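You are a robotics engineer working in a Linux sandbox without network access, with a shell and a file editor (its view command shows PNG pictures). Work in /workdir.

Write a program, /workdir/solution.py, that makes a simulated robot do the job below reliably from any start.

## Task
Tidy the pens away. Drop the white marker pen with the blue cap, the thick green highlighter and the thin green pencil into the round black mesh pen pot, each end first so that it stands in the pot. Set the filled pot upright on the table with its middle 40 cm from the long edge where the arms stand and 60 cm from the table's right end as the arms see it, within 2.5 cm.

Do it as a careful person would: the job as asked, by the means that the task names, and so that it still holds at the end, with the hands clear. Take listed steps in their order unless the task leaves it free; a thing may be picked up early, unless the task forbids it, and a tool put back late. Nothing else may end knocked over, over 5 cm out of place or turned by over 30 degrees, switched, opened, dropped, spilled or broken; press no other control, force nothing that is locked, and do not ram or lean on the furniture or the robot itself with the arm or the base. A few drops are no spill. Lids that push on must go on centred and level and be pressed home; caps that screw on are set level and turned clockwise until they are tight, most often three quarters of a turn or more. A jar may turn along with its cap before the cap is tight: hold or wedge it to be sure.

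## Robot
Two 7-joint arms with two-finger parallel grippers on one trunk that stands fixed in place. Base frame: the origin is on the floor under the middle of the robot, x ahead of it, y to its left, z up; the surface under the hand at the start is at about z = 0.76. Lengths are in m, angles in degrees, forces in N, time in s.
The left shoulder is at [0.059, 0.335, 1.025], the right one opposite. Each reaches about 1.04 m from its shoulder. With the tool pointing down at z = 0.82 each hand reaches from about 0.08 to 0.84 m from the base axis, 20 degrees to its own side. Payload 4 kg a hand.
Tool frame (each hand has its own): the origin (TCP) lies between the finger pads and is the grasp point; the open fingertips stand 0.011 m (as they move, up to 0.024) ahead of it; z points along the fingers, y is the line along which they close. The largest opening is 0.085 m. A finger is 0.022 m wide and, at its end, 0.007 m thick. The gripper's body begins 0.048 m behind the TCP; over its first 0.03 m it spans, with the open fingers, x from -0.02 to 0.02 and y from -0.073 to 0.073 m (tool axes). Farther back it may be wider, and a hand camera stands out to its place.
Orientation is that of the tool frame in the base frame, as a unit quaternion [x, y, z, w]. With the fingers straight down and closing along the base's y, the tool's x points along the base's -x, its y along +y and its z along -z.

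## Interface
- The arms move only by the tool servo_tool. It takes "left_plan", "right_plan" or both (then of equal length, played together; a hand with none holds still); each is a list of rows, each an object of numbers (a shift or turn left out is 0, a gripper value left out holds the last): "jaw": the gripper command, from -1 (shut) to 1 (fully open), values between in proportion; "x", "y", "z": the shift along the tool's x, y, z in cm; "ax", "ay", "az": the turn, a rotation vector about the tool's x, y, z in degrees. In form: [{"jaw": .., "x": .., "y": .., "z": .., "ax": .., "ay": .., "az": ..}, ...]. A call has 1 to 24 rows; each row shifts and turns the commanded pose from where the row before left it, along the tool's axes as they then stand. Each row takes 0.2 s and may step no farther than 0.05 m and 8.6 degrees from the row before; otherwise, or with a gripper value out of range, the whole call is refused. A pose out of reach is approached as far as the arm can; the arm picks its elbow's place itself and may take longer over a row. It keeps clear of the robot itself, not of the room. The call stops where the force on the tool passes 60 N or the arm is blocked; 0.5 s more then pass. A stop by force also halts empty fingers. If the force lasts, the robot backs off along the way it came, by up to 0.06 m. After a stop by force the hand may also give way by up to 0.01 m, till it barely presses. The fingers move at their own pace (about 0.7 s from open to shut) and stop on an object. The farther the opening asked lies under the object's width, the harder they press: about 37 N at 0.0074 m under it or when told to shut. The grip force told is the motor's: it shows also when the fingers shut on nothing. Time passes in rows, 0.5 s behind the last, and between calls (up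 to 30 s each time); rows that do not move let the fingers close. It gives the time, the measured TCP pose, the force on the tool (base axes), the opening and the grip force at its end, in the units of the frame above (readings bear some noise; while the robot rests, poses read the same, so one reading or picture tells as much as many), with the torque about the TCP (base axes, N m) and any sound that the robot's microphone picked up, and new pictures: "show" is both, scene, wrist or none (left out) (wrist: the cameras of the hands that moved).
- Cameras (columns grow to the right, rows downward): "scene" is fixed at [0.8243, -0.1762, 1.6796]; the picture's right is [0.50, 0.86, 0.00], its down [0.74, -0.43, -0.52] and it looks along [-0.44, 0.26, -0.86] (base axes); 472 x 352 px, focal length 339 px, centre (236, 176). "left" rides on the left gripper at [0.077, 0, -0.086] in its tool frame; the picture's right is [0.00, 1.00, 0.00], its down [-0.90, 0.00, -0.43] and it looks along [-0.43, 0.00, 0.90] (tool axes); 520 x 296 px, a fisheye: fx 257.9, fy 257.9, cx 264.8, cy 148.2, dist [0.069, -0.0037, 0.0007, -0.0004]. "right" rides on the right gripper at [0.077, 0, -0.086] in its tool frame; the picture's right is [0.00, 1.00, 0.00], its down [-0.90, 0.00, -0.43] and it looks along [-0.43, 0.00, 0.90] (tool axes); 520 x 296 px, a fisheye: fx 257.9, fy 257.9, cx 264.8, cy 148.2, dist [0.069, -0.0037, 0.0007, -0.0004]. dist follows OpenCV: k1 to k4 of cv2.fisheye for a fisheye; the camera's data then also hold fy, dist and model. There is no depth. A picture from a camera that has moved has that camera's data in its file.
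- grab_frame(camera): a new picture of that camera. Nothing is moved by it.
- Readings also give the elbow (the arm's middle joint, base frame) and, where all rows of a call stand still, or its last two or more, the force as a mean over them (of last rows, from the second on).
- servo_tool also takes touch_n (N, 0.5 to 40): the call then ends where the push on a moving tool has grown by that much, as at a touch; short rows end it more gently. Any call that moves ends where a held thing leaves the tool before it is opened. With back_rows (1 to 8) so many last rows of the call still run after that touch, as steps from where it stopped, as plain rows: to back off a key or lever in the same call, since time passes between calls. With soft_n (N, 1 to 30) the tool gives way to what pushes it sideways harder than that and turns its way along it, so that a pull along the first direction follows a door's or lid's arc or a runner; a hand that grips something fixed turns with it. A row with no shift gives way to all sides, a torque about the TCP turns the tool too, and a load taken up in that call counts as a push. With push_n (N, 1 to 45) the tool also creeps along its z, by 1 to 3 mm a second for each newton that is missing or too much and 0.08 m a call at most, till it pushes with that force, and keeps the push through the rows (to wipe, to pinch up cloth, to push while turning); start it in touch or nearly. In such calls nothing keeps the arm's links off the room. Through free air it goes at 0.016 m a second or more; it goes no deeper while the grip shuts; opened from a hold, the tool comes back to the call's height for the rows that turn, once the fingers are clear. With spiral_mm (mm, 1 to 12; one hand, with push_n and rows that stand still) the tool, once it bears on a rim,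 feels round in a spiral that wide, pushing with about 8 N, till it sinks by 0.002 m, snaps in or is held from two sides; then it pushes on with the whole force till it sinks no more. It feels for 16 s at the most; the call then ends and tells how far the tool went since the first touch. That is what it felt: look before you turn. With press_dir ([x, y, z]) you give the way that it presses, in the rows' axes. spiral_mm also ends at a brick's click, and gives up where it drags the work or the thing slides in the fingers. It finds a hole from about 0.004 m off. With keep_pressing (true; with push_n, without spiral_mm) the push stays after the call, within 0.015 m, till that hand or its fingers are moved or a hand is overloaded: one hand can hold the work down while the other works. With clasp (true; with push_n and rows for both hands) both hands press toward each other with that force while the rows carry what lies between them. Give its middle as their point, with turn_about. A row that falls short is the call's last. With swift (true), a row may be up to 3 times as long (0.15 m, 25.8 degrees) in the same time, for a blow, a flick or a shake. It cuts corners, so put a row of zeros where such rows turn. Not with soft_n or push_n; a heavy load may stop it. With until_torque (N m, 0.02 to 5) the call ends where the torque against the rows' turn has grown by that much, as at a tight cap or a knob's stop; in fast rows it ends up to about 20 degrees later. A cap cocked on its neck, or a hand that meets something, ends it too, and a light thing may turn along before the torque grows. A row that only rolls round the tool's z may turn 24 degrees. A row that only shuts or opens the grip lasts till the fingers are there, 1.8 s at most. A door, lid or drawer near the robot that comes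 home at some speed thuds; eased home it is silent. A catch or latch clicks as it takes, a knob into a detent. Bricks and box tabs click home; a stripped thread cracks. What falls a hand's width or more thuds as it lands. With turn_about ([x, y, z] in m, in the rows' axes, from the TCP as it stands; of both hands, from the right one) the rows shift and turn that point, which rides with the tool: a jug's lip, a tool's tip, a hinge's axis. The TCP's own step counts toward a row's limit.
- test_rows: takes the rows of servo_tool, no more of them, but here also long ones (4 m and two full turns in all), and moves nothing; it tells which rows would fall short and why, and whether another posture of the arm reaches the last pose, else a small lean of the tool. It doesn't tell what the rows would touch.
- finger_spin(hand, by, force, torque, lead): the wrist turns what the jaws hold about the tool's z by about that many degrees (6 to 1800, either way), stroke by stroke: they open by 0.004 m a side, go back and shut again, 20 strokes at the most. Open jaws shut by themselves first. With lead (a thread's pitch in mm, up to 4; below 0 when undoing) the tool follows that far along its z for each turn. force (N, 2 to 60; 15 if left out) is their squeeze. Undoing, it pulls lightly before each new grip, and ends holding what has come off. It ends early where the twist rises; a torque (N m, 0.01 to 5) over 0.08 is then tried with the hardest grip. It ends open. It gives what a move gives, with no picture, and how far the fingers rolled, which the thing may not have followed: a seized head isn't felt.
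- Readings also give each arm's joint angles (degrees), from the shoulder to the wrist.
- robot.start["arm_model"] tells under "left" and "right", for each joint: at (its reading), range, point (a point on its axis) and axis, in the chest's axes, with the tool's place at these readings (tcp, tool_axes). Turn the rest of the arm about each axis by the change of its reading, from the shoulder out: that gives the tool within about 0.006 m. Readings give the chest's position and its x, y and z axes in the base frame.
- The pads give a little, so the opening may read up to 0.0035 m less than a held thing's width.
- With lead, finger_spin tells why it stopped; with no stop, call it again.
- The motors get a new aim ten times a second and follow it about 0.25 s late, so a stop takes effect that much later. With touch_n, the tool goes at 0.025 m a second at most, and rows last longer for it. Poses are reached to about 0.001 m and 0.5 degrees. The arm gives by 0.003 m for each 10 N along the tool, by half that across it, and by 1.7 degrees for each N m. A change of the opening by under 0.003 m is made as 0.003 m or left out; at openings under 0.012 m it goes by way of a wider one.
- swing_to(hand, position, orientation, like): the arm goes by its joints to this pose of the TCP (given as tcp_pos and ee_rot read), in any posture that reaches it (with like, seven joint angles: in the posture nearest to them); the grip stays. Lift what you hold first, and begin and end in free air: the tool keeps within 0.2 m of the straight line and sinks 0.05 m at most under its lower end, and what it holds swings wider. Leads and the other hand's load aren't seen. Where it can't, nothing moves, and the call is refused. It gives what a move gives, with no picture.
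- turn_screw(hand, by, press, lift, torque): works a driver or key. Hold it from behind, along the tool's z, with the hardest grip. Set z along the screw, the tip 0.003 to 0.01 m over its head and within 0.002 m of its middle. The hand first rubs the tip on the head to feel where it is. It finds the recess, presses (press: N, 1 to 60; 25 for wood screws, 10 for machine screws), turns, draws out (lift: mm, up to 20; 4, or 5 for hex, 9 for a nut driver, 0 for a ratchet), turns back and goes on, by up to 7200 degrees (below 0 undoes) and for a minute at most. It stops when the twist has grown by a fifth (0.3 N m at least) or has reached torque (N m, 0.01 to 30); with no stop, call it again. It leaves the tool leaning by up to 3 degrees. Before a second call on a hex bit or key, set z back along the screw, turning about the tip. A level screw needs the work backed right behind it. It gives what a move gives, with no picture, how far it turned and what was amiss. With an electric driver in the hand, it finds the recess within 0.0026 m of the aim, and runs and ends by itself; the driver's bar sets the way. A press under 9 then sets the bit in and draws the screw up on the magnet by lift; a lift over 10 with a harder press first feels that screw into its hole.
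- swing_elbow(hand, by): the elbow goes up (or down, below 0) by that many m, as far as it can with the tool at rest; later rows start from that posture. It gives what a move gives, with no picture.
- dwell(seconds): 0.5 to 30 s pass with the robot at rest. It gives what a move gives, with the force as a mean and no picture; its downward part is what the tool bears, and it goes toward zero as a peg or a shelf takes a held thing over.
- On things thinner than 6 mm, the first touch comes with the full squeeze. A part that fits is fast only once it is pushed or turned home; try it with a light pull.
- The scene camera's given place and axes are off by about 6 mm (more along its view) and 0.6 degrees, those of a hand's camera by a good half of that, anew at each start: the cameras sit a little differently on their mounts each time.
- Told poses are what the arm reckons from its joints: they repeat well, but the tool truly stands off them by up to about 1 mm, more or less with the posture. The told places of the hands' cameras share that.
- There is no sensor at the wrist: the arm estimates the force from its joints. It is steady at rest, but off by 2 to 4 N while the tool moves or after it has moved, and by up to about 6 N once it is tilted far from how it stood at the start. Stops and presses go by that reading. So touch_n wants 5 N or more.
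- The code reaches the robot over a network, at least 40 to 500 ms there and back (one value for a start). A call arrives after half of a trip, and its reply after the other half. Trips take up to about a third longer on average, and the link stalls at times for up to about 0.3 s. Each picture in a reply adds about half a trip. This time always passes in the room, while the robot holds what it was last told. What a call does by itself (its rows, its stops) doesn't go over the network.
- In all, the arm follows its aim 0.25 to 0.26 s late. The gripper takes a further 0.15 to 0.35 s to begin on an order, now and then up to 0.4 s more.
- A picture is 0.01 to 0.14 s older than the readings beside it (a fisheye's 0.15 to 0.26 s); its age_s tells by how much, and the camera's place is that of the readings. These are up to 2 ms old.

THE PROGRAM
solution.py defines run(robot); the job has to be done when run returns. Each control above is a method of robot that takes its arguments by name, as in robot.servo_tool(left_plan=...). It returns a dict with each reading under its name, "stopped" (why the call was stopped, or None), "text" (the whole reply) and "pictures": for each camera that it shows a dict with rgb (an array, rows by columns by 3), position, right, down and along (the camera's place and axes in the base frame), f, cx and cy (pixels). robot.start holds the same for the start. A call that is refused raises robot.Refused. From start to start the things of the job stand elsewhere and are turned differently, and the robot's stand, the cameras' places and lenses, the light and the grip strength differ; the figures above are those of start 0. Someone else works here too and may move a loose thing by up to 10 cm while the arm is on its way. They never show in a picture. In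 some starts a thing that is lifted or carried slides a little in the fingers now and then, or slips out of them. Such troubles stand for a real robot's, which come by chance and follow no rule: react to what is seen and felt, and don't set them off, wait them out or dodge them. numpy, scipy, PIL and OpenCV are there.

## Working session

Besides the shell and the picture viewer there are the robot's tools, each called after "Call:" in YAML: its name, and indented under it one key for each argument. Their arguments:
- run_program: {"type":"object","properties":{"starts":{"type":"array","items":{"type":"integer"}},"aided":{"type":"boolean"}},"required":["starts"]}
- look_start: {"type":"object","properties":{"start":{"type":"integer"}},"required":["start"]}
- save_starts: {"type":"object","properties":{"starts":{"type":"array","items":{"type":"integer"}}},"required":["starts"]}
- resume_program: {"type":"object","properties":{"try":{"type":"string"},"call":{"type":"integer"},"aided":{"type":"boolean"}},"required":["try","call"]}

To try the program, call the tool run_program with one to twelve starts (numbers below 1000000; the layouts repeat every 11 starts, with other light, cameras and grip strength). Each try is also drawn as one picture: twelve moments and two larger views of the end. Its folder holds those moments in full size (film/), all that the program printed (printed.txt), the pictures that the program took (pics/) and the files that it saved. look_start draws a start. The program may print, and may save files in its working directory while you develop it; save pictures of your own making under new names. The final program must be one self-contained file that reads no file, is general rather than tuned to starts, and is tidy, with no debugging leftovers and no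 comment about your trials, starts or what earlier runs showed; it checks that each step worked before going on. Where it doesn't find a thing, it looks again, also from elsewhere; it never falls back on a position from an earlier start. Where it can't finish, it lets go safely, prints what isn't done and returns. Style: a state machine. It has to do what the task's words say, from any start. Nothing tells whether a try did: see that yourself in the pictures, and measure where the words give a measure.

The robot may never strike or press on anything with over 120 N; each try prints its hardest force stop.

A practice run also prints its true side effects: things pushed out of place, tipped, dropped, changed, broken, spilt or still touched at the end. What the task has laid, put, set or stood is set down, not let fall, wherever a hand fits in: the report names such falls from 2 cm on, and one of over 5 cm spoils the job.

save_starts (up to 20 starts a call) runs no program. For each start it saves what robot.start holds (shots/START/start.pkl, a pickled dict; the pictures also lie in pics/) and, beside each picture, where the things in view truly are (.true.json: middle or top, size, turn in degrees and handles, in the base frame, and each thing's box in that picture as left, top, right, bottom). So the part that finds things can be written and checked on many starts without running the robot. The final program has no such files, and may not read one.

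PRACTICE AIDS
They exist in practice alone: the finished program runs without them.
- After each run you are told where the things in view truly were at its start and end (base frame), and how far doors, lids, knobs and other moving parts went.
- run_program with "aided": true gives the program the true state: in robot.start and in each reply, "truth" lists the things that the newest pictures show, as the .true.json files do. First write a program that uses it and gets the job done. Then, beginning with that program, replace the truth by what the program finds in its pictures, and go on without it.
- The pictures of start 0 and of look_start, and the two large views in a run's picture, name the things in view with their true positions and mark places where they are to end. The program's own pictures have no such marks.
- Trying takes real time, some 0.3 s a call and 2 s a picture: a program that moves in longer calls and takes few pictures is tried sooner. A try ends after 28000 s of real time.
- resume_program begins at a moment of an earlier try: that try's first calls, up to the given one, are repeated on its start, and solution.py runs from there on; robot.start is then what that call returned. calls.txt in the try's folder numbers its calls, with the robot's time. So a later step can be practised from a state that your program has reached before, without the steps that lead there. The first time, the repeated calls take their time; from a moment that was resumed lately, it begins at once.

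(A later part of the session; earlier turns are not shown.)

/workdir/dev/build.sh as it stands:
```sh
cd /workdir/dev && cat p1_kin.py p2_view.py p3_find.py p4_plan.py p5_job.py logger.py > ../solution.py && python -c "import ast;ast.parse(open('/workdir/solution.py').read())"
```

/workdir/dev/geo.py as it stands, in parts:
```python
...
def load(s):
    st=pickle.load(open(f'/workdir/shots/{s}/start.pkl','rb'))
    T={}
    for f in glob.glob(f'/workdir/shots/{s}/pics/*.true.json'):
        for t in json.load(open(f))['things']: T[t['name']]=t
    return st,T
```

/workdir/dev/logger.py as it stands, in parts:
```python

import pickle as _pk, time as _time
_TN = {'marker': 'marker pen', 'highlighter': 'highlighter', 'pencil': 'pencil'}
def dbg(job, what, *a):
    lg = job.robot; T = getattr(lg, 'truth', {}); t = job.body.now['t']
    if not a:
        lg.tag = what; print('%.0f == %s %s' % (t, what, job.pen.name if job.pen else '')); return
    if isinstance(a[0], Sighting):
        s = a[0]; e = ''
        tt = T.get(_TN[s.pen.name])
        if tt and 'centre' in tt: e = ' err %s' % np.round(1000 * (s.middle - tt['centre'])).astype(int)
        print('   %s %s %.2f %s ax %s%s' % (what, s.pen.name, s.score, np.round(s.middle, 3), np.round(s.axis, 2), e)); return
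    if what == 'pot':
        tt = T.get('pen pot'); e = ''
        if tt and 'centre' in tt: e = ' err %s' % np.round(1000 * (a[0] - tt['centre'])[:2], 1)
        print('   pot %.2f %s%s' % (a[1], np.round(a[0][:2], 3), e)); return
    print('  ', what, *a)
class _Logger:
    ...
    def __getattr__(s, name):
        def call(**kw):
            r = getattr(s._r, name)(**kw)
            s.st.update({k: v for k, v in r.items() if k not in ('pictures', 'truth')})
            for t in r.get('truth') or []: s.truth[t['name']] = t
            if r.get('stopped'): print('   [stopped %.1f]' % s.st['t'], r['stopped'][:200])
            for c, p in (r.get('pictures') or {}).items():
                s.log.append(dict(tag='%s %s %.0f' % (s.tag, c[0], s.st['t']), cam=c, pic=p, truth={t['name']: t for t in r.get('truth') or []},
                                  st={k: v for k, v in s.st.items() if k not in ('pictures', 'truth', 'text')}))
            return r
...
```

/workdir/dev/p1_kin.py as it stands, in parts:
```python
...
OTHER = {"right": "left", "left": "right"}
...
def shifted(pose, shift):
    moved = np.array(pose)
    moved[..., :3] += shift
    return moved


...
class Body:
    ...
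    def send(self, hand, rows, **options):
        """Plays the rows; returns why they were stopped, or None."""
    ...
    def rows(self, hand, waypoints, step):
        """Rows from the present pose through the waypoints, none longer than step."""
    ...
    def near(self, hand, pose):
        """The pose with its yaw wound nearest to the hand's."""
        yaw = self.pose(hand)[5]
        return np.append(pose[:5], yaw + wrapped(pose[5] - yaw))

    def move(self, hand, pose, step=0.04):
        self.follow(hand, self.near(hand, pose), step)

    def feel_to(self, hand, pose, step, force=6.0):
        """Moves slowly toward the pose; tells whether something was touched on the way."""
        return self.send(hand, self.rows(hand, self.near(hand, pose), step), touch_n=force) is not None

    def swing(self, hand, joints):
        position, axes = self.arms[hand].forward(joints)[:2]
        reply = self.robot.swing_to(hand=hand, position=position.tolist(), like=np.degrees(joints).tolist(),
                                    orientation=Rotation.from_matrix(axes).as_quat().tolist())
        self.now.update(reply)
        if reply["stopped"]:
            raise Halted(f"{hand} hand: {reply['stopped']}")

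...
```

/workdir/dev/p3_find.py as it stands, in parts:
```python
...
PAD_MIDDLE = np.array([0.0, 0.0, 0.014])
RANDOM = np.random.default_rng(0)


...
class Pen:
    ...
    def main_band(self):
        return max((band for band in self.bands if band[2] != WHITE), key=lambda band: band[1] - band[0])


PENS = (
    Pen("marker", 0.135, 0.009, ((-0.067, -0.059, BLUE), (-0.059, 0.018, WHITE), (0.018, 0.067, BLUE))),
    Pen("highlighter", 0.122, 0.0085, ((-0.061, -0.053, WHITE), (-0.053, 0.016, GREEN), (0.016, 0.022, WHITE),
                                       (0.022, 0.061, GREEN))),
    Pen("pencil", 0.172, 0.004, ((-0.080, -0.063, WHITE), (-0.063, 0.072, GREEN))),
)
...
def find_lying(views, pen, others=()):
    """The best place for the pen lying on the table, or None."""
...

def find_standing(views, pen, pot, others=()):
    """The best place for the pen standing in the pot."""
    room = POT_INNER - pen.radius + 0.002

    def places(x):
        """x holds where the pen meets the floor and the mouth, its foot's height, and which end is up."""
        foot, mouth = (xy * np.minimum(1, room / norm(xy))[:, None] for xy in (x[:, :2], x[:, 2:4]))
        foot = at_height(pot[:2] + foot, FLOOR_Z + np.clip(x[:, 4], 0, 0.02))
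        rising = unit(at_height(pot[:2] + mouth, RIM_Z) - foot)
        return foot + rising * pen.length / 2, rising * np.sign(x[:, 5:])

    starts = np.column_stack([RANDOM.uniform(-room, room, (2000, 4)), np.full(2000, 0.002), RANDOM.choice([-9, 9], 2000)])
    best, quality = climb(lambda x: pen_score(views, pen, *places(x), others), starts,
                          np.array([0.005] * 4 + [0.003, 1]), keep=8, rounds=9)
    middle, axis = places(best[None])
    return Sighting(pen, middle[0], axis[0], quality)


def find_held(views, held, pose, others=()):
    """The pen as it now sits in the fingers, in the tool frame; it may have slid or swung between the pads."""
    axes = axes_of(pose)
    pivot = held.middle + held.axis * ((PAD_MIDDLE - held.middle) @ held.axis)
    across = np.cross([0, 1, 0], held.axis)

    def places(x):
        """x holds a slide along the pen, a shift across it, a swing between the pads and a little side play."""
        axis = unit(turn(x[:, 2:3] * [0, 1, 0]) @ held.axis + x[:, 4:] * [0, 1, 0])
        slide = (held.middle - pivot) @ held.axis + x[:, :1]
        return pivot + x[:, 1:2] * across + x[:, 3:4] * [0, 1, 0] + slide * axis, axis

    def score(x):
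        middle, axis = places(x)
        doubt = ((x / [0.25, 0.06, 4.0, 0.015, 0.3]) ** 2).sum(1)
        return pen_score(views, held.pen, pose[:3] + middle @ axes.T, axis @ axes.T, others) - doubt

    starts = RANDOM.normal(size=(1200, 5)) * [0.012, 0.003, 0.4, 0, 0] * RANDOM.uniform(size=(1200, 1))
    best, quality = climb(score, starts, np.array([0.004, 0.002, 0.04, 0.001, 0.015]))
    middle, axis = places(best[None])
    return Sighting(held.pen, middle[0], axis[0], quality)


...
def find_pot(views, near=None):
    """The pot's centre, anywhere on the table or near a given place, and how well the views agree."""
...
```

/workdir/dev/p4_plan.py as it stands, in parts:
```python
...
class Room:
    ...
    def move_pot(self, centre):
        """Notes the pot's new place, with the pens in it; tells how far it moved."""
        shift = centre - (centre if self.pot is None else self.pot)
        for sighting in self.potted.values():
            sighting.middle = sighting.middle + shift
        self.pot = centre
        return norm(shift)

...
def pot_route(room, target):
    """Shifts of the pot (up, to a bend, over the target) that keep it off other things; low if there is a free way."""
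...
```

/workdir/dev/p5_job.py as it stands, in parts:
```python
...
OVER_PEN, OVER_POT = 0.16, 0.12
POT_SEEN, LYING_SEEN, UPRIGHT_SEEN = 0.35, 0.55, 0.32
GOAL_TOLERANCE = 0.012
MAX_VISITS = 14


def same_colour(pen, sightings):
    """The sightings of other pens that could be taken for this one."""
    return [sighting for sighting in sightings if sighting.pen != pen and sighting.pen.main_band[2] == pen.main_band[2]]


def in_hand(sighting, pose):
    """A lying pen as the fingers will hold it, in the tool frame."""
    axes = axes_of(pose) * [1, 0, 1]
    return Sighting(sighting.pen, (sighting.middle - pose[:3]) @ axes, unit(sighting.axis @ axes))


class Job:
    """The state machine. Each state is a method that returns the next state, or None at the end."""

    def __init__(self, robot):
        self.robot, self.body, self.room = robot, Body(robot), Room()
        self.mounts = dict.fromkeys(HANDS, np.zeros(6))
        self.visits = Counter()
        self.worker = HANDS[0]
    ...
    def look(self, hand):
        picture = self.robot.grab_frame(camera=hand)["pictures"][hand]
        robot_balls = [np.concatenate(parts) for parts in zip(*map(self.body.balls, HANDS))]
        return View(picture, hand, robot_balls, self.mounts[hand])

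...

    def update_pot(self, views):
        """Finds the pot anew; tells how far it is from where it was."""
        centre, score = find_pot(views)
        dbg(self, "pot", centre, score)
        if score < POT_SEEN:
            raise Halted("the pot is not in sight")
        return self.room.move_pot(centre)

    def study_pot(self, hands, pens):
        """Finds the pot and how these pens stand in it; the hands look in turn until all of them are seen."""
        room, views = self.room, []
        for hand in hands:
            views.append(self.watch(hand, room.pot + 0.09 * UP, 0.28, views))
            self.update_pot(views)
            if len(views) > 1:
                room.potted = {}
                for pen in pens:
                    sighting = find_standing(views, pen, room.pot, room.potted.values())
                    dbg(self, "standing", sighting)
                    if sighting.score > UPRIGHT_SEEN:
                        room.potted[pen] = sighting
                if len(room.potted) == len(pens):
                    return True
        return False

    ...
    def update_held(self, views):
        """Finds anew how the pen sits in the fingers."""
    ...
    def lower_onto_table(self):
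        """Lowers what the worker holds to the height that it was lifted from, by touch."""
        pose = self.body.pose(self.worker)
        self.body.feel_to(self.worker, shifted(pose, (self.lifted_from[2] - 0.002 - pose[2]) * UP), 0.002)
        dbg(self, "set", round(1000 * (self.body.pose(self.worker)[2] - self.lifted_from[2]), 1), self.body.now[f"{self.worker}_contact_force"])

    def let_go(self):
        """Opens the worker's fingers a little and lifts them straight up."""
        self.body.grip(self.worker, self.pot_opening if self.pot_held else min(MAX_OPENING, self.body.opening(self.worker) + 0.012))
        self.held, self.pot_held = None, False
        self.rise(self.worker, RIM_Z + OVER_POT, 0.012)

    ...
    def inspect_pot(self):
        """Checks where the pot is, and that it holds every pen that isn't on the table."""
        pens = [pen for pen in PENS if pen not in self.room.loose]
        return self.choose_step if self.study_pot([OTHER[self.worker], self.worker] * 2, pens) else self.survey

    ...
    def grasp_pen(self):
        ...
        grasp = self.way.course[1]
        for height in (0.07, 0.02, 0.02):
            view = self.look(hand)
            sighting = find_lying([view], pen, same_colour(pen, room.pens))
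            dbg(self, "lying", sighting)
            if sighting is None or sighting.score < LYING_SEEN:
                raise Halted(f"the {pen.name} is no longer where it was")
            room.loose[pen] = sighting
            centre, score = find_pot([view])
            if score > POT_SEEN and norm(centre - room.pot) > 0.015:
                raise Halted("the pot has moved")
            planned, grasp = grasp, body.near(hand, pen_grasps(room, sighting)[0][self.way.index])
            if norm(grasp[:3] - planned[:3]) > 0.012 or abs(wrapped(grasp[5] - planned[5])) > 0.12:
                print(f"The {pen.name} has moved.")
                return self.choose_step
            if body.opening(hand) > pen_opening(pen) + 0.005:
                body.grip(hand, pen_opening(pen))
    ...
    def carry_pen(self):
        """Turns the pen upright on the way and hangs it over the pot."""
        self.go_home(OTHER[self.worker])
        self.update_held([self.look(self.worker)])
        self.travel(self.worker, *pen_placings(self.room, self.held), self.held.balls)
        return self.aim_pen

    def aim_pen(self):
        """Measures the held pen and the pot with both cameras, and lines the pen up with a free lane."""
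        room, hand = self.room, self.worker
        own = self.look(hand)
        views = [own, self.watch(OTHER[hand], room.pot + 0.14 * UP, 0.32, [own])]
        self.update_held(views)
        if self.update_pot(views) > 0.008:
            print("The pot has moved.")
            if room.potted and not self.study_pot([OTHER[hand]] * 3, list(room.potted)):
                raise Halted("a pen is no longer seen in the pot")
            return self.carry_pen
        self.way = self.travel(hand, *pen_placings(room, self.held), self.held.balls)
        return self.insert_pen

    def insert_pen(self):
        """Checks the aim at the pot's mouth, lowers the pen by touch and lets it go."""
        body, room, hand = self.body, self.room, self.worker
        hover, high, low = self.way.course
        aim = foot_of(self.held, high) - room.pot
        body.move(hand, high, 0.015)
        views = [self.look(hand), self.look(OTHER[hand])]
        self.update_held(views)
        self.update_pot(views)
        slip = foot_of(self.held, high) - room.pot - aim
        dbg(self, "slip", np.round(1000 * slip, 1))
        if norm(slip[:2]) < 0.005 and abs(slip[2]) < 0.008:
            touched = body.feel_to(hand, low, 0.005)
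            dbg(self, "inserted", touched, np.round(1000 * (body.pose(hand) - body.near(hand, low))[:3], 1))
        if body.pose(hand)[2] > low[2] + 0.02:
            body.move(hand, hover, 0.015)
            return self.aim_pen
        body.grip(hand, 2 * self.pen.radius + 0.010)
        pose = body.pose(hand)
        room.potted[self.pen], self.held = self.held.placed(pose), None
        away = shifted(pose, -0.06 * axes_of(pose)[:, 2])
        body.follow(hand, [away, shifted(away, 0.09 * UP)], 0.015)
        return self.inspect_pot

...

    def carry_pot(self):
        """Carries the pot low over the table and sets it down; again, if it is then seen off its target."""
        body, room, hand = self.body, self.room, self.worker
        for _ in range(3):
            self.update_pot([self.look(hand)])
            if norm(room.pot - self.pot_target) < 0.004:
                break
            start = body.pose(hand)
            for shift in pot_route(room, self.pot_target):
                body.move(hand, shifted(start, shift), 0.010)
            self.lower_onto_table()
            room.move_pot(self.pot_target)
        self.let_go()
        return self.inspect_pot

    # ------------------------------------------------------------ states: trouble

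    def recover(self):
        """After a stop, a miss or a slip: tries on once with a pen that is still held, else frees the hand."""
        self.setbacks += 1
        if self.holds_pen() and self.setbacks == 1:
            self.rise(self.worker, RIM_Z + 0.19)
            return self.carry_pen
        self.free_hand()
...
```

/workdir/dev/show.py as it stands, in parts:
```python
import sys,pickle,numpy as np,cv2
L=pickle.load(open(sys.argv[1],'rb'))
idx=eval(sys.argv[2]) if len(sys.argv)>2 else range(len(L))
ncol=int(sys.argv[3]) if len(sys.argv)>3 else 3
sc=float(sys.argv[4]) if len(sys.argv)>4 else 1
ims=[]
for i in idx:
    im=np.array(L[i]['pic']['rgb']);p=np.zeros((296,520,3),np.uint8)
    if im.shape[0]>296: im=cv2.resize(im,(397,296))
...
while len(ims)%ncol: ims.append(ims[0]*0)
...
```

```bash
cd /workdir/dev && python - <<'EOF'
p='/workdir/dev/p1_kin.py';s=open(p).read()
a=s.index('    def feel_to');b=s.index('    def swing')
s=s[:a]+'''    def feel_to(self, hand, pose, step, touches=2):
        """Moves slowly toward the pose till so many touches; friction in the joints can feign a single one."""
        for _ in range(touches):
            if not self.send(hand, self.rows(hand, self.near(hand, pose), step), touch_n=6.0):
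                break

'''+s[b:]
open(p,'w').write(s)
p='/workdir/dev/p3_find.py';s=open(p).read()
s=s.replace('''RANDOM = np.random.default_rng(0)
''','''POT_SEEN, LYING_SEEN, UPRIGHT_SEEN = 0.38, 0.55, 0.32  # the least scores that count
RANDOM = np.random.default_rng(0)
''')
s=s.replace('''def find_standing(''','''def same_colour(pen, sightings):
    """The sightings of other pens that could be taken for this one."""
    return [sighting for sighting in sightings if sighting.pen != pen and sighting.pen.main_band[2] == pen.main_band[2]]


def find_loose(views, potted):
    """The pens that lie on the table. The surest goes first, so that one green pen isn't taken for the other."""
    found = {}
    while True:
        known = [*found.values(), *potted]
        sightings = [find_lying(views, pen, same_colour(pen, known)) for pen in PENS if pen not in found]
        best = max(filter(None, sightings), key=lambda sighting: sighting.score, default=None)
        if best is None or best.score < LYING_SEEN:
            return found
        found[best.pen] = best


def find_standing(''')
s=s.replace('''    starts = RANDOM.normal(size=(1200, 5)) * [0.012, 0.003, 0.4, 0, 0] * RANDOM.uniform(size=(1200, 1))''','''    starts = RANDOM.normal(size=(3000, 5)) * [0.02, 0.004, 0.6, 0, 0] * RANDOM.uniform(size=(3000, 1))''')
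open(p,'w').write(s)
p='/workdir/dev/p5_job.py';s=open(p).read()
s=s.replace("POT_SEEN, LYING_SEEN, UPRIGHT_SEEN = 0.35, 0.55, 0.32\n","")
a=s.index('def same_colour');b=s.index('def in_hand');s=s[:a]+s[b:]
s=s.replace('''    def update_pot(self, views):
        """Finds the pot anew; tells how far it is from where it was."""
        centre, score = find_pot(views)''','''    def update_pot(self, views, anywhere=False):
        """Finds the pot anew; tells how far it is from where it was."""
        centre, score = find_pot(views, None if anywhere else self.room.pot)''')
s=s.replace('''        self.update_pot(views)
        room.loose = {}
        for pen in PENS:
            sighting = find_lying(views, pen, same_colour(pen, room.pens))
            dbg(self, "lying", sighting)
            if sighting and sighting.score > LYING_SEEN:
                room.loose[pen] = sighting
                room.potted.pop(pen, None)
''','''        self.update_pot(views, anywhere=True)
        room.loose = find_loose(views, room.potted.values())
        for sighting in room.loose.values(): dbg(self, "lying", sighting)
        room.potted = {pen: sighting for pen, sighting in room.potted.items() if pen not in room.loose}
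''')
s=s.replace("            if len(views) > 1:\n","            if len(views) > 2:\n")
s=s.replace("[OTHER[self.worker], self.worker] * 2, pens","[OTHER[self.worker], self.worker] * 3, pens").replace("[OTHER[hand]] * 3, list","[OTHER[hand]] * 4, list")
s=s.replace("centre, score = find_pot([view])","centre, score = find_pot([view], room.pot)")
s=s.replace("        self.update_held([self.look(self.worker)])\n","")
s=s.replace('''            touched = body.feel_to(hand, low, 0.005)
            dbg(self, "inserted", touched, np''','''            body.feel_to(hand, low, 0.005, touches=1)
            dbg(self, "inserted", np''')
a=s.index('    def carry_pot');b=s.index('    # ------------------------------------------------------------ states: trouble')
s=s[:a]+'''    def carry_pot(self):
        """Carries the pot low over the table and sets it down."""
        for shift in pot_route(self.room, self.pot_target):
            self.body.move(self.worker, shifted(self.lifted_from, shift), 0.010)
        self.lower_onto_table()
        self.room.move_pot(self.pot_target)
        self.let_go()
        return self.inspect_pot

'''+s[b:]
s=s.replace("MAX_VISITS = 14","MAX_VISITS = 9")
open(p,'w').write(s)
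EOF
bash build.sh
```

```text
(no output)
```

Call:
run_program:
  starts: [2,3,4,5]
  aided: true

```text
start 2: the program ran to its end; ended at 373 s after 153 calls; force stops 0; side effects: none; picture: runs/010_start2/film.png
truly, at the start (base frame, m): marker pen middle [0.359, -0.177, 0.769], turned 32.0 degrees; pen pot middle [0.638, -0.094, 0.809], turned -106.0 degrees; highlighter middle [0.747, -0.069, 0.768], turned 81.0 degrees; pencil middle [0.346, 0.226, 0.764], turned 96.0 degrees; craft table top [0.695, 0.15, 0.76], turned -90.0 degrees; white card with a blue corner middle [0.639, 0.127, 0.761], its own corners [[0.57, 0.181, 0.76], [0.569, 0.073, 0.76], [0.709, 0.072, 0.76], [0.709, 0.18, 0.76]], 100% lying open; eraser middle [0.37, -0.36, 0.766], turned -90.0 degrees; blending tool for blue ink middle [0.653, 0.044, 0.773], turned -84.0 degrees; blue foam pad middle [0.692, 0.049, 0.779], turned -84.0 degrees; blue ink pad middle [0.645, 0.258, 0.768], turned -59.0 degrees; ink roller middle [0.617, -0.32, 0.767], turned -90.0 degrees; rubber roller middle [0.685, -0.32, 0.776], turned to 1.8 degrees (shut 0.0, open 360.0)
truly, at the end (base frame, m): marker pen middle [0.687, -0.163, 0.831], turned -80.0 degrees; pen pot middle [0.671, -0.149, 0.809], turned -110.0 degrees; highlighter middle [0.654, -0.151, 0.825], turned 59.0 degrees; pencil middle [0.66, -0.137, 0.835], turned -55.0 degrees; craft table top [0.695, 0.15, 0.76], turned -90.0 degrees; embosser lever middle [0.618, -0.64, 0.875], turned to -0.0 degrees (shut 0.0, open 33.0); eraser middle [0.37, -0.36, 0.766], turned -90.0 degrees; blank white card middle [0.625, 0.475, 0.761], its own corners [[0.552, 0.525, 0.76], [0.558, 0.417, 0.76], [0.698, 0.425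, 0.76], [0.692, 0.533, 0.76]], 100% lying open; craft heat tool middle [0.646, -0.435, 0.785], turned -90.0 degrees; heat tool switch middle [0.705, -0.436, 0.815], turned to -12.0 degrees (shut -12.0, open 12.0); ink roller middle [0.617, -0.32, 0.767], turned -90.0 degrees; cream card middle [0.62, 0.615, 0.761], its own corners [[0.552, 0.671, 0.76], [0.548, 0.563, 0.76], [0.688, 0.559, 0.76], [0.692, 0.667, 0.76]], 100% lying open; embosser die middle [0.66, -0.64, 0.783], slid to -0.0 (shut 0.0, open 0.008); seal embosser middle [0.637, -0.64, 0.803], turned -90.0 degrees
truly, parts that move: rubber roller turns from 0 (shut) to 360 (open) degrees: 1.8 at the start, 1.8 to 1.8 on the way, 1.8 at the end; embosser lever turns from 0 (shut) to 33 (open) degrees: -0 at the start, -0 to -0 on the way, -0 at the end; heat tool switch turns from -12 (shut) to 12 (open) degrees: -12 at the start, -12 to -12 on the way, -12 at the end; embosser die slides from 0 (shut) to 8 (open) mm: -0 at the start, -0 to -0 on the way, -0 at the end
] err [1.2 0.2]
169 == insert_pen highlighter
   held highlighter 0.88 [ 0.614 -0.099  0.938] ax [ 0.07  0.01 -1.  ] err [ 0  4 -7]
   pot 0.79 [ 0.637 -0.094] err [-0.9  0.4]
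   slip [ 2.  -0.2  0.7]
   inserted [-0.7  0.1  0. ]
181 == inspect_pot highlighter
   pot 0.91 [ 0.638 -0.093] err [-0.1  1.3]
   pot 0.85 [ 0.637 -0.093] err [-1.2  0.8]
   pot 0.83 [ 0.638 -0.093] err [0.1 1.5]
   standing marker 0.77 [ 0.653 -0.084  0.833] ax [ 0.01 -0.09  1.  ] err [0 6 2]
   standing highlighter 0.73 [ 0.622 -0.099  0.826] ax [ 0.02  0.02 -1.  ] err [0 1 1]
199 == choose_step highlighter
225 == reach_for_pen pencil
   options r8:3.5 l2:5.0 l10:3.6
231 == grasp_pen pencil
   lying pencil 0.91 [0.347 0.228 0.764] ax [-0.11  0.99  0.  ] err [1 2 0]
   lying pencil 0.92 [0.346 0.228 0.764] ax [-0.1   0.99  0.  ] err [0 2 0]
   lying pencil 0.93 [0.347 0.229 0.764] ax [-0.11  0.99  0.  ] err [1 3 0]
   down [-0.6  0.4  0. ]
   grip 0.0076 [1.5, -1.1, -0.3]
246 == carry_pen pencil
251 == aim_pen pencil
   held pencil 0.76 [ 0.624 -0.066  1.02 ] ax [ 0.04 -0.05 -1.  ] err [ 2 -1 -6]
   pot 0.85 [ 0.638 -0.094] err [0.3 0.2]
258 == insert_pen pencil
   held pencil 0.74 [ 0.624 -0.07   0.962] ax [ 0.04 -0.06 -1.  ] err [ 1 -1 -6]
   pot 0.93 [ 0.638 -0.093] err [0.5 1.3]
   slip [ 0.1 -0.4  0.4]
   inserted [-0.3  0.2 -0.3]
270 == inspect_pot pencil
   pot 0.79 [ 0.64  -0.091] err [2.2 3. ]
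   pot 0.94 [ 0.638 -0.092] err [0.1 1.5]
   pot 0.89 [ 0.638 -0.092] err [0.4 1.9]
   standing marker 0.82 [ 0.654 -0.085  0.832] ax [ 0.02 -0.11  0.99] err [1 5 1]
   standing highlighter 0.71 [ 0.622 -0.1    0.826] ax [ 0.04  0.01 -1.  ] err [0 0 1]
   standing pencil 0.62 [ 0.618 -0.075  0.848] ax [0.05 0.49 0.87] err [-9  8 14]
283 == choose_step pencil
303 == reach_for_pot 
   rim right 126 5.2 5.2 5.83
307 == grasp_pot 
   pot 0.87 [ 0.637 -0.092] err [-1.3  2.1]
   pot 0.74 [ 0.635 -0.093] err [-3.2  1.4]
   grip 0.0056 [0.7, -1.8, 1.1]
317 == carry_pot 
   set 0.0 [2.4, -1.5, 2.1]
329 == inspect_pot 
   pot 0.79 [ 0.67  -0.146] err [-0.6  3.2]
   pot 0.85 [ 0.67  -0.149] err [-1.1  0. ]
   pot 0.78 [ 0.67  -0.149] err [-1.1  0. ]
   standing marker 0.68 [ 0.685 -0.16   0.83 ] ax [ 0.05 -0.31  0.95] err [-2  3 -1]
   standing highlighter 0.65 [ 0.653 -0.15   0.826] ax [-0.05  0.01 -1.  ] err [-1  1  1]
   standing pencil 0.58 [ 0.664 -0.164  0.835] ax [ 0.1   0.57 -0.81] err [  4 -27   0]
354 == choose_step 
Done: the three pens stand in the pot, and the pot is on its spot.

start 3: the program ran to its end; ended at 369 s after 160 calls; force stops 0; side effects: none; picture: runs/010_start3/film.png
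truly, at the start (base frame, m): marker pen middle [0.297, -0.133, 0.769], turned 145.0 degrees; pen pot middle [0.426, -0.301, 0.809], turned 111.0 degrees; highlighter middle [0.661, -0.131, 0.768], turned 31.0 degrees; pencil middle [0.305, 0.289, 0.764], turned 91.0 degrees; craft table top [0.645, 0.2, 0.76], turned -90.0 degrees; embosser lever middle [0.568, -0.59, 0.875], turned to -0.0 degrees (shut 0.0, open 33.0); heat tool switch middle [0.655, -0.386, 0.815], turned to -12.0 degrees (shut -12.0, open 12.0); craft heat tool middle [0.596, -0.385, 0.785], turned -90.0 degrees; ink roller middle [0.567, -0.27, 0.767], turned -90.0 degrees; rubber roller middle [0.635, -0.27, 0.776], turned to 1.8 degrees (shut 0.0, open 360.0); embosser die middle [0.61, -0.59, 0.783], slid to -0.0 (shut 0.0, open 0.008); seal embosser middle [0.587, -0.59, 0.803], turned -90.0 degrees; eraser middle [0.32, -0.31, 0.766], turned -90.0 degrees
truly, at the end (base frame, m): marker pen middle [0.604, -0.086, 0.832], turned -36.0 degrees; pen pot middle [0.621, -0.1, 0.809], turned 111.0 degrees; highlighter middle [0.64, -0.088, 0.825], turned -109.0 degrees; pencil middle [0.616, -0.125, 0.843], turned 57.0 degrees; embosser lever middle [0.568, -0.59, 0.875], turned to -0.0 degrees (shut 0.0, open 33.0); eraser middle [0.32, -0.31, 0.766], turned -90.0 degrees; craft heat tool middle [0.596, -0.385, 0.785], turned -90.0 degrees; embosser die middle [0.61, -0.59, 0.783], slid to -0.0 (shut 0.0, open 0.008); seal embosser middle [0.587, -0.59, 0.803], turned -90.0 degrees; heat tool switch middle [0.655, -0.386, 0.815], turned to -12.0 degrees (shut -12.0, open 12.0); ink roller middle [0.567, -0.27, 0.767], turned -90.0 degrees
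truly, parts that move: embosser lever turns from 0 (shut) to 33 (open) degrees: -0 at the start, -0 to -0 on the way, -0 at the end; heat tool switch turns from -12 (shut) to 12 (open) degrees: -12 at the start, -12 to -12 on the way, -12 at the end; rubber roller turns from 0 (shut) to 360 (open) degrees: 1.8 at the start, 1.8 to 1.8 on the way, 1.8 at the end; embosser die slides from 0 (shut) to 8 (open) mm: -0 at the start, -0 to -0 on the way, -0 at the end
r [ 1.5 -0.3]
183 == insert_pen highlighter
   held highlighter 0.88 [ 0.446 -0.29   0.937] ax [-0.    0.01 -1.  ] err [ 1 -1 -6]
   pot 0.76 [ 0.428 -0.301] err [1.7 0.3]
   slip [-0.1 -0.2 -0.5]
   inserted [-0.  -0.3 -0.4]
194 == inspect_pot highlighter
   pot 0.77 [ 0.427 -0.301] err [0.9 0.2]
   pot 0.79 [ 0.428 -0.301] err [2.  0.2]
   pot 0.73 [ 0.428 -0.3  ] err [1.5 1. ]
   standing marker 0.68 [ 0.409 -0.285  0.831] ax [ 0.13 -0.11 -0.98] err [-1  1 -1]
   standing highlighter 0.81 [ 0.447 -0.288  0.826] ax [ 0.02 -0.   -1.  ] err [2 2 1]
211 == choose_step highlighter
235 == reach_for_pen pencil
   options r8:3.9 l2:6.5 l12:7.3
241 == grasp_pen pencil
   lying pencil 0.90 [0.306 0.29  0.764] ax [-0.03  1.    0.  ] err [1 1 0]
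   lying pencil 0.93 [0.305 0.291 0.764] ax [-0.03  1.    0.  ] err [0 2 0]
   lying pencil 0.93 [0.306 0.29  0.764] ax [-0.03  1.    0.  ] err [1 1 0]
   down [ 0.3  0.3 -0.7]
   grip 0.0074 [1.7, -0.9, 0.9]
255 == carry_pen pencil
262 == aim_pen pencil
   held pencil 0.72 [ 0.457 -0.314  1.021] ax [-0.06  0.02 -1.  ] err [ 0  1 -1]
   pot 0.72 [ 0.427 -0.301] err [ 0.7 -0.4]
269 == insert_pen pencil
   held pencil 0.68 [ 0.45  -0.315  0.958] ax [-0.05  0.03 -1.  ] err [ 0  1 -5]
   pot 0.74 [ 0.426 -0.301] err [0.3 0.2]
   slip [ 0.1 -1.  -3.3]
   inserted [-0.1  0.3 -1.4]
280 == inspect_pot pencil
   pot 0.74 [ 0.425 -0.3  ] err [-0.7  0.8]
   pot 0.77 [ 0.425 -0.301] err [-0.9 -0. ]
   pot 0.76 [ 0.425 -0.301] err [-0.9 -0. ]
   standing marker 0.58 [ 0.408 -0.285  0.831] ax [ 0.13 -0.13 -0.98] err [-2  1 -1]
   standing highlighter 0.74 [ 0.444 -0.289  0.826] ax [ 0.02  0.05 -1.  ] err [-1  0  1]
   standing pencil 0.69 [ 0.435 -0.327  0.846] ax [ 0.05  0.34 -0.94] err [-1  0  1]
290 == choose_step pencil
309 == reach_for_pot 
   rim right 412 2.95 2.87 3.29
312 == grasp_pot 
   pot 0.74 [ 0.427 -0.301] err [0.6 0.2]
   pot 0.51 [ 0.426 -0.3  ] err [0.4 0.8]
   grip 0.0062 [-1.0, -1.4, 1.7]
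321 == carry_pot 
   set -0.1 [0.2, -1.6, 2.2]
336 == inspect_pot 
   pot 0.78 [ 0.623 -0.1  ] err [ 2.5 -0.2]
   pot 0.93 [ 0.622 -0.1  ] err [1.3 0.1]
   pot 0.88 [ 0.622 -0.1  ] err [ 1.3 -0. ]
   standing marker 0.70 [ 0.606 -0.083  0.831] ax [ 0.13 -0.11 -0.98] err [ 2  3 -1]
   standing highlighter 0.69 [ 0.642 -0.085  0.826] ax [-0.02  0.01 -1.  ] err [2 3 1]
   standing pencil 0.78 [ 0.617 -0.124  0.844] ax [ 0.2   0.35 -0.92] err [1 1 1]
350 == choose_step 
Done: the three pens stand in the pot, and the pot is on its spot.

start 4: the program ran to its end; ended at 324 s after 151 calls; force stops 0; side effects: none; picture: runs/010_start4/film.png
truly, at the start (base frame, m): marker pen middle [0.257, -0.098, 0.769], turned 104.0 degrees; pen pot middle [0.526, -0.166, 0.809], turned -26.0 degrees; highlighter middle [0.477, 0.216, 0.768], turned 88.0 degrees; pencil middle [0.294, 0.198, 0.764], turned 1.0 degrees; craft table top [0.645, 0.2, 0.76], turned -90.0 degrees; white card with a blue corner middle [0.589, 0.176, 0.761], its own corners [[0.52, 0.231, 0.76], [0.519, 0.123, 0.76], [0.659, 0.122, 0.76], [0.659, 0.23, 0.76]], 100% lying open; blending tool for blue ink middle [0.603, 0.094, 0.773], turned -84.0 degrees; eraser middle [0.32, -0.31, 0.766], turned -90.0 degrees; blue foam pad middle [0.642, 0.099, 0.779], turned -84.0 degrees; ink roller middle [0.567, -0.27, 0.767], turned -90.0 degrees; blue ink pad middle [0.595, 0.308, 0.768], turned -59.0 degrees; rubber roller middle [0.635, -0.27, 0.776], turned to 1.8 degrees (shut 0.0, open 360.0); craft heat tool middle [0.596, -0.385, 0.785], turned -90.0 degrees; heat tool switch middle [0.655, -0.386, 0.815], turned to -12.0 degrees (shut -12.0, open 12.0); blue ink pad lid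 middle [0.684, 0.351, 0.767], turned -64.0 degrees
truly, at the end (base frame, m): marker pen middle [0.62, -0.096, 0.825], turned 67.0 degrees; pen pot middle [0.619, -0.102, 0.809], turned -28.0 degrees; highlighter middle [0.637, -0.109, 0.825], turned 83.0 degrees; pencil middle [0.593, -0.085, 0.849], turned 146.0 degrees; craft table top [0.645, 0.2, 0.76], turned -90.0 degrees; embosser lever middle [0.567, -0.59, 0.875], turned to -0.0 degrees (shut 0.0, open 33.0); eraser middle [0.32, -0.31, 0.766], turned -90.0 degrees; craft heat tool middle [0.596, -0.385, 0.785], turned -90.0 degrees; embosser die middle [0.61, -0.59, 0.783], slid to -0.0 (shut 0.0, open 0.008); seal embosser middle [0.587, -0.59, 0.803], turned -90.0 degrees; heat tool switch middle [0.655, -0.386, 0.815], turned to -12.0 degrees (shut -12.0, open 12.0); blue ink pad middle [0.595, 0.308, 0.768], turned -59.0 degrees; ink roller middle [0.567, -0.27, 0.767], turned -90.0 degrees
truly, parts that move: rubber roller turns from 0 (shut) to 360 (open) degrees: 1.8 at the start, 1.8 to 1.8 on the way, 1.8 at the end; heat tool switch turns from -12 (shut) to 12 (open) degrees: -12 at the start, -12 to -12 on the way, -12 at the end; embosser lever turns from 0 (shut) to 33 (open) degrees: -0 at the start, -0 to -0 on the way, -0 at the end; embosser die slides from 0 (shut) to 8 (open) mm: -0 at the start, -0 to -0 on the way, -0 at the end
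166] err [0.3 0.4]
164 == insert_pen highlighter
   held highlighter 0.83 [ 0.546 -0.171  0.937] ax [ 0.   -0.02 -1.  ] err [-1  1 -5]
   pot 0.76 [ 0.526 -0.166] err [-0.2  0.4]
   slip [-0.3 -0.7 -0. ]
   inserted [-1.2 -0.2 -0.6]
175 == inspect_pot highlighter
   pot 0.81 [ 0.526 -0.164] err [0.5 2. ]
   pot 0.73 [ 0.526 -0.166] err [-0.1 -0.2]
   pot 0.73 [ 0.526 -0.166] err [0.3 0.3]
   standing marker 0.87 [ 0.529 -0.155  0.825] ax [0.18 0.42 0.89] err [ 0 -2 -4]
   standing highlighter 0.79 [ 0.542 -0.171  0.826] ax [ 0.06 -0.06 -1.  ] err [-3  1  1]
185 == choose_step highlighter
202 == reach_for_pen pencil
   options r6:6.3 r12:5.2 l2:3.6
208 == grasp_pen pencil
   lying pencil 0.90 [0.294 0.199 0.764] ax [1.   0.02 0.  ] err [0 1 0]
   lying pencil 0.86 [0.295 0.199 0.764] ax [1.   0.02 0.  ] err [1 1 0]
   lying pencil 0.82 [0.295 0.2   0.764] ax [1.   0.03 0.  ] err [1 2 0]
   down [ 0.2 -0.3 -0.6]
   grip 0.0076 [-1.1, -1.3, 3.2]
221 == carry_pen pencil
225 == aim_pen pencil
   held pencil 0.56 [ 0.503 -0.141  1.002] ax [-0.04  0.05  1.  ] err [ 0  1 -4]
   pot 0.62 [ 0.526 -0.169] err [-0.5 -2.8]
233 == insert_pen pencil
   held pencil 0.60 [ 0.504 -0.145  0.961] ax [-0.04  0.04  1.  ] err [ 1  1 -5]
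   pot 0.55 [ 0.525 -0.168] err [-1.1 -1.7]
   slip [ 1.4 -0.8 -0.6]
   inserted [ 0.3 -1.4 -0.2]
244 == inspect_pot pencil
   pot 0.62 [ 0.525 -0.168] err [-0.7 -2.2]
   pot 0.75 [ 0.523 -0.167] err [-2.5 -0.8]
   pot 0.73 [ 0.525 -0.167] err [-1.4 -1.1]
   standing marker 0.71 [ 0.53  -0.156  0.825] ax [0.16 0.44 0.89] err [ 1 -3 -4]
   standing highlighter 0.75 [ 0.542 -0.173  0.826] ax [ 0.08 -0.01 -1.  ] err [-3 -1  1]
   standing pencil 0.72 [ 0.496 -0.153  0.855] ax [ 0.15 -0.05 -0.99] err [-1  0  6]
252 == choose_step pencil
268 == reach_for_pot 
   rim right 390 4.13 4.13 4.4
272 == grasp_pot 
   pot 0.57 [ 0.526 -0.167] err [ 0.1 -1. ]
   pot 0.43 [ 0.526 -0.165] err [0.2 0.5]
   grip 0.0071 [-0.8, -1.1, 0.1]
280 == carry_pot 
   set -0.1 [0.2, -1.7, 0.8]
291 == inspect_pot 
   pot 0.76 [ 0.621 -0.103] err [ 2.1 -0.9]
   pot 0.89 [ 0.618 -0.101] err [-1.1  0.5]
   pot 0.91 [ 0.618 -0.101] err [-1.   0.5]
   standing marker 0.57 [ 0.616 -0.093  0.827] ax [0.28 0.4  0.87] err [-4  3  2]
   standing highlighter 0.76 [ 0.638 -0.109  0.826] ax [-0.    0.04 -1.  ] err [1 0 1]
   standing pencil 0.73 [ 0.593 -0.085  0.85 ] ax [-0.14  0.11  0.98] err [0 0 1]
304 == choose_step 
Done: the three pens stand in the pot, and the pot is on its spot.

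start 5: the program ran to its end; ended at 476 s after 198 calls; force stops 0; side effects: none; picture: runs/010_start5/film.png
truly, at the start (base frame, m): marker pen middle [0.517, 0.051, 0.769], turned -175.0 degrees; pen pot middle [0.7, -0.042, 0.809], turned -179.0 degrees; highlighter middle [0.734, -0.217, 0.768], turned -46.0 degrees; pencil middle [0.369, 0.186, 0.764], turned 28.0 degrees; craft table top [0.695, 0.15, 0.76], turned -90.0 degrees; eraser middle [0.37, -0.36, 0.766], turned -90.0 degrees; white card with a blue corner middle [0.639, 0.126, 0.761], its own corners [[0.57, 0.181, 0.76], [0.569, 0.073, 0.76], [0.709, 0.072, 0.76], [0.709, 0.18, 0.76]], 100% lying open; ink roller middle [0.617, -0.32, 0.767], turned -90.0 degrees; blue ink pad middle [0.645, 0.258, 0.768], turned -59.0 degrees; blending tool for blue ink middle [0.653, 0.044, 0.773], turned -84.0 degrees; blue foam pad middle [0.692, 0.049, 0.779], turned -84.0 degrees
truly, at the end (base frame, m): marker pen middle [0.677, -0.13, 0.831], turned 64.0 degrees; pen pot middle [0.667, -0.144, 0.809], turned -173.0 degrees; highlighter middle [0.67, -0.161, 0.825], turned 76.0 degrees; pencil middle [0.636, -0.149, 0.85], turned -163.0 degrees; craft table top [0.695, 0.15, 0.76], turned -90.0 degrees; embosser lever middle [0.617, -0.64, 0.875], turned to -0.0 degrees (shut 0.0, open 33.0); eraser middle [0.37, -0.36, 0.766], turned -90.0 degrees; blank white card middle [0.625, 0.475, 0.761], its own corners [[0.553, 0.525, 0.76], [0.558, 0.417, 0.76], [0.698, 0.425, 0.76], [0.692, 0.532, 0.76]], 100% lying open; craft heat tool middle [0.646, -0.435, 0.785], turned -90.0 degrees; heat tool switch middle [0.705, -0.436, 0.815], turned to -12.0 degrees (shut -12.0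, open 12.0); ink roller middle [0.617, -0.32, 0.767], turned -90.0 degrees; cream card middle [0.62, 0.615, 0.761], its own corners [[0.552, 0.671, 0.76], [0.548, 0.563, 0.76], [0.688, 0.558, 0.76], [0.692, 0.666, 0.76]], 100% lying open; embosser die middle [0.66, -0.64, 0.783], slid to -0.0 (shut 0.0, open 0.008); seal embosser middle [0.637, -0.64, 0.803], turned -90.0 degrees
truly, parts that move: embosser lever turns from 0 (shut) to 33 (open) degrees: -0 at the start, -0 to -0 on the way, -0 at the end; heat tool switch turns from -12 (shut) to 12 (open) degrees: -12 at the start, -12 to -12 on the way, -12 at the end; embosser die slides from 0 (shut) to 8 (open) mm: -0 at the start, -0 to -0 on the way, -0 at the end; rubber roller turns from 0 (shut) to 360 (open) degrees: 1.8 at the start, 1.8 to 1.8 on the way, 1.8 at the end
   lying pencil 0.82 [0.375 0.189 0.764] ax [0.88 0.47 0.  ] err [1 0 0]
304 == inspect_pot pencil
   pot 0.77 [ 0.702 -0.041] err [1.8 0.8]
   pot 0.82 [ 0.702 -0.042] err [ 1.7 -0.1]
   pot 0.84 [ 0.702 -0.042] err [1.6 0.4]
   standing marker 0.82 [ 0.708 -0.03   0.832] ax [ 0.08 -0.01  1.  ] err [-3  2  1]
   standing highlighter 0.78 [ 0.698 -0.058  0.826] ax [ 0.01 -0.02 -1.  ] err [-1  1  1]
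320 == choose_step pencil
336 == reach_for_pen pencil
   options r6:7.3 r8:3.7 l2:3.1 l14:7.5
341 == grasp_pen pencil
   lying pencil 0.86 [0.375 0.19  0.764] ax [0.88 0.47 0.  ] err [1 1 0]
   lying pencil 0.90 [0.375 0.19  0.764] ax [0.88 0.47 0.  ] err [1 1 0]
   lying pencil 0.89 [0.374 0.189 0.764] ax [0.88 0.47 0.  ] err [0 0 0]
   down [-0.5 -0.6  0. ]
   grip 0.0067 [0.3, -0.5, 1.1]
358 == carry_pen pencil
362 == aim_pen pencil
   held pencil 0.65 [ 0.671 -0.041  1.023] ax [-0.08 -0.    1.  ] err [0 0 2]
   pot 0.66 [ 0.701 -0.04 ] err [0.7 1.6]
371 == insert_pen pencil
   held pencil 0.57 [ 0.673 -0.04   0.962] ax [-0.04 -0.    1.  ] err [1 0 2]
   pot 0.77 [ 0.7   -0.041] err [0.3 0.9]
   slip [-1.   0.8  0.4]
   inserted [-0.5  0.5 -0.4]
384 == inspect_pot pencil
   pot 0.79 [ 0.702 -0.041] err [2.1 1.4]
   pot 0.76 [ 0.701 -0.042] err [0.8 0.1]
   pot 0.77 [ 0.701 -0.042] err [0.8 0.1]
   standing marker 0.66 [ 0.706 -0.03   0.837] ax [ 0.11 -0.02  0.99] err [-5  2  6]
   standing highlighter 0.63 [ 0.699 -0.059  0.826] ax [-0.   -0.02 -1.  ] err [0 0 1]
   standing pencil 0.44 [ 0.671 -0.046  0.849] ax [-0.21  0.05  0.98] err [ 3 -3  0]
397 == choose_step pencil
411 == reach_for_pot 
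   rim left 400 5.36 5.03 5.94
416 == grasp_pot 
   pot 0.82 [ 0.7   -0.042] err [-0.1 -0.4]
   pot 0.64 [ 0.701 -0.044] err [ 1.2 -1.9]
   grip 0.0092 [0.5, 1.3, 2.8]
426 == carry_pot 
   [stopped 434.4] stopped in row 7 (left hand): the force on the tool changed by as much as was asked; the commanded pose now lies on the row's line, as far along as the tool got
   set 2.6 [0.3, 2.1, 4.8]
441 == inspect_pot 
   pot 0.74 [ 0.669 -0.144] err [ 2.2 -0. ]
   pot 0.80 [ 0.667 -0.144] err [0.1 0.3]
   pot 0.79 [ 0.667 -0.144] err [0.1 0.3]
   standing marker 0.68 [ 0.671 -0.129  0.837] ax [0.11 0.02 0.99] err [-6  1  6]
   standing highlighter 0.72 [ 0.668 -0.157  0.826] ax [-0.01 -0.05 -1.  ] err [-2  4  1]
   standing pencil 0.61 [ 0.637 -0.149  0.859] ax [-0.01  0.02 -1.  ] err [1 0 9]
456 == choose_step 
Done: the three pens stand in the pot, and the pot is on its spot.
```

```bash
cd /workdir/dev; grep -n -B8 -A3 "recover" ../runs/010_start5/printed.txt | cut -c1-170; python - <<'EOF'
import pickle
L=pickle.load(open('/workdir/runs/010_start5/log.pkl','rb'));print(len(L),[(i,e['tag']) for i,e in enumerate(L)][-9:])
EOF
python - <<'EOF'
p='/workdir/dev/logger.py';s=open(p).read()
s=s.replace("import pickle as _pk, time as _time","""import pickle as _pk, builtins as _bi
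_F = []
def _note(*a):
    if not _F: _F.append(open('dbg.txt', 'w'))
    _bi.print(*a, file=_F[0], flush=True)
def print(*a):
    _note(*a); _bi.print(' '.join(map(str, a))[:110])""")
s=s.replace("lg.tag = what; print(","lg.tag = what; _note(").replace("        print('   %s %s %.2f","        _note('   %s %s %.2f").replace("        print('   pot","        _note('   pot").replace("    print('  ', what","    _note('  ', what").replace("if r.get('stopped'): print(","if r.get('stopped'): _note(")
open(p,'w').write(s)
EOF
python show.py ../runs/010_start5/log.pkl "range(-9,0)" 3 1
```

```text
57-234 == grasp_pen pencil
58-   lying pencil 0.88 [0.37  0.186 0.764] ax [0.89 0.46 0.  ] err [1 0 0]
59-   lying pencil 0.90 [0.369 0.186 0.764] ax [0.89 0.46 0.  ] err [0 0 0]
60-   lying pencil 0.88 [0.368 0.186 0.764] ax [0.88 0.47 0.  ] err [-1  0  0]
61-   down [ 0.2  0.3 -0.3]
62-   grip 0.0076 [-0.8, 0.3, -0.3]
63-   [stopped 247.3] stopped in row 5 (left hand): the held thing left the tool; the commanded pose is now the measured one
64-grasp_pen: left hand: stopped in row 5 (left hand): the held thing left the tool; the commanded pose is now the measured one
65:247 == recover pencil
66-252 == survey pencil
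67-   pot 0.71 [ 0.7   -0.042] err [ 0.2 -0.2]
68-   lying pencil 0.82 [0.375 0.189 0.764] ax [0.88 0.47 0.  ] err [1 0 0]
57 [(48, 'insert_pen r 373'), (49, 'inspect_pot r 386'), (50, 'inspect_pot l 392'), (51, 'inspect_pot r 397'), (52, 'grasp_pot l 416'), (53, 'grasp_pot l 421'), (54, 'inspect_pot r 446'), (55, 'inspect_pot l 452'), (56, 'inspect_pot r 456')]
```

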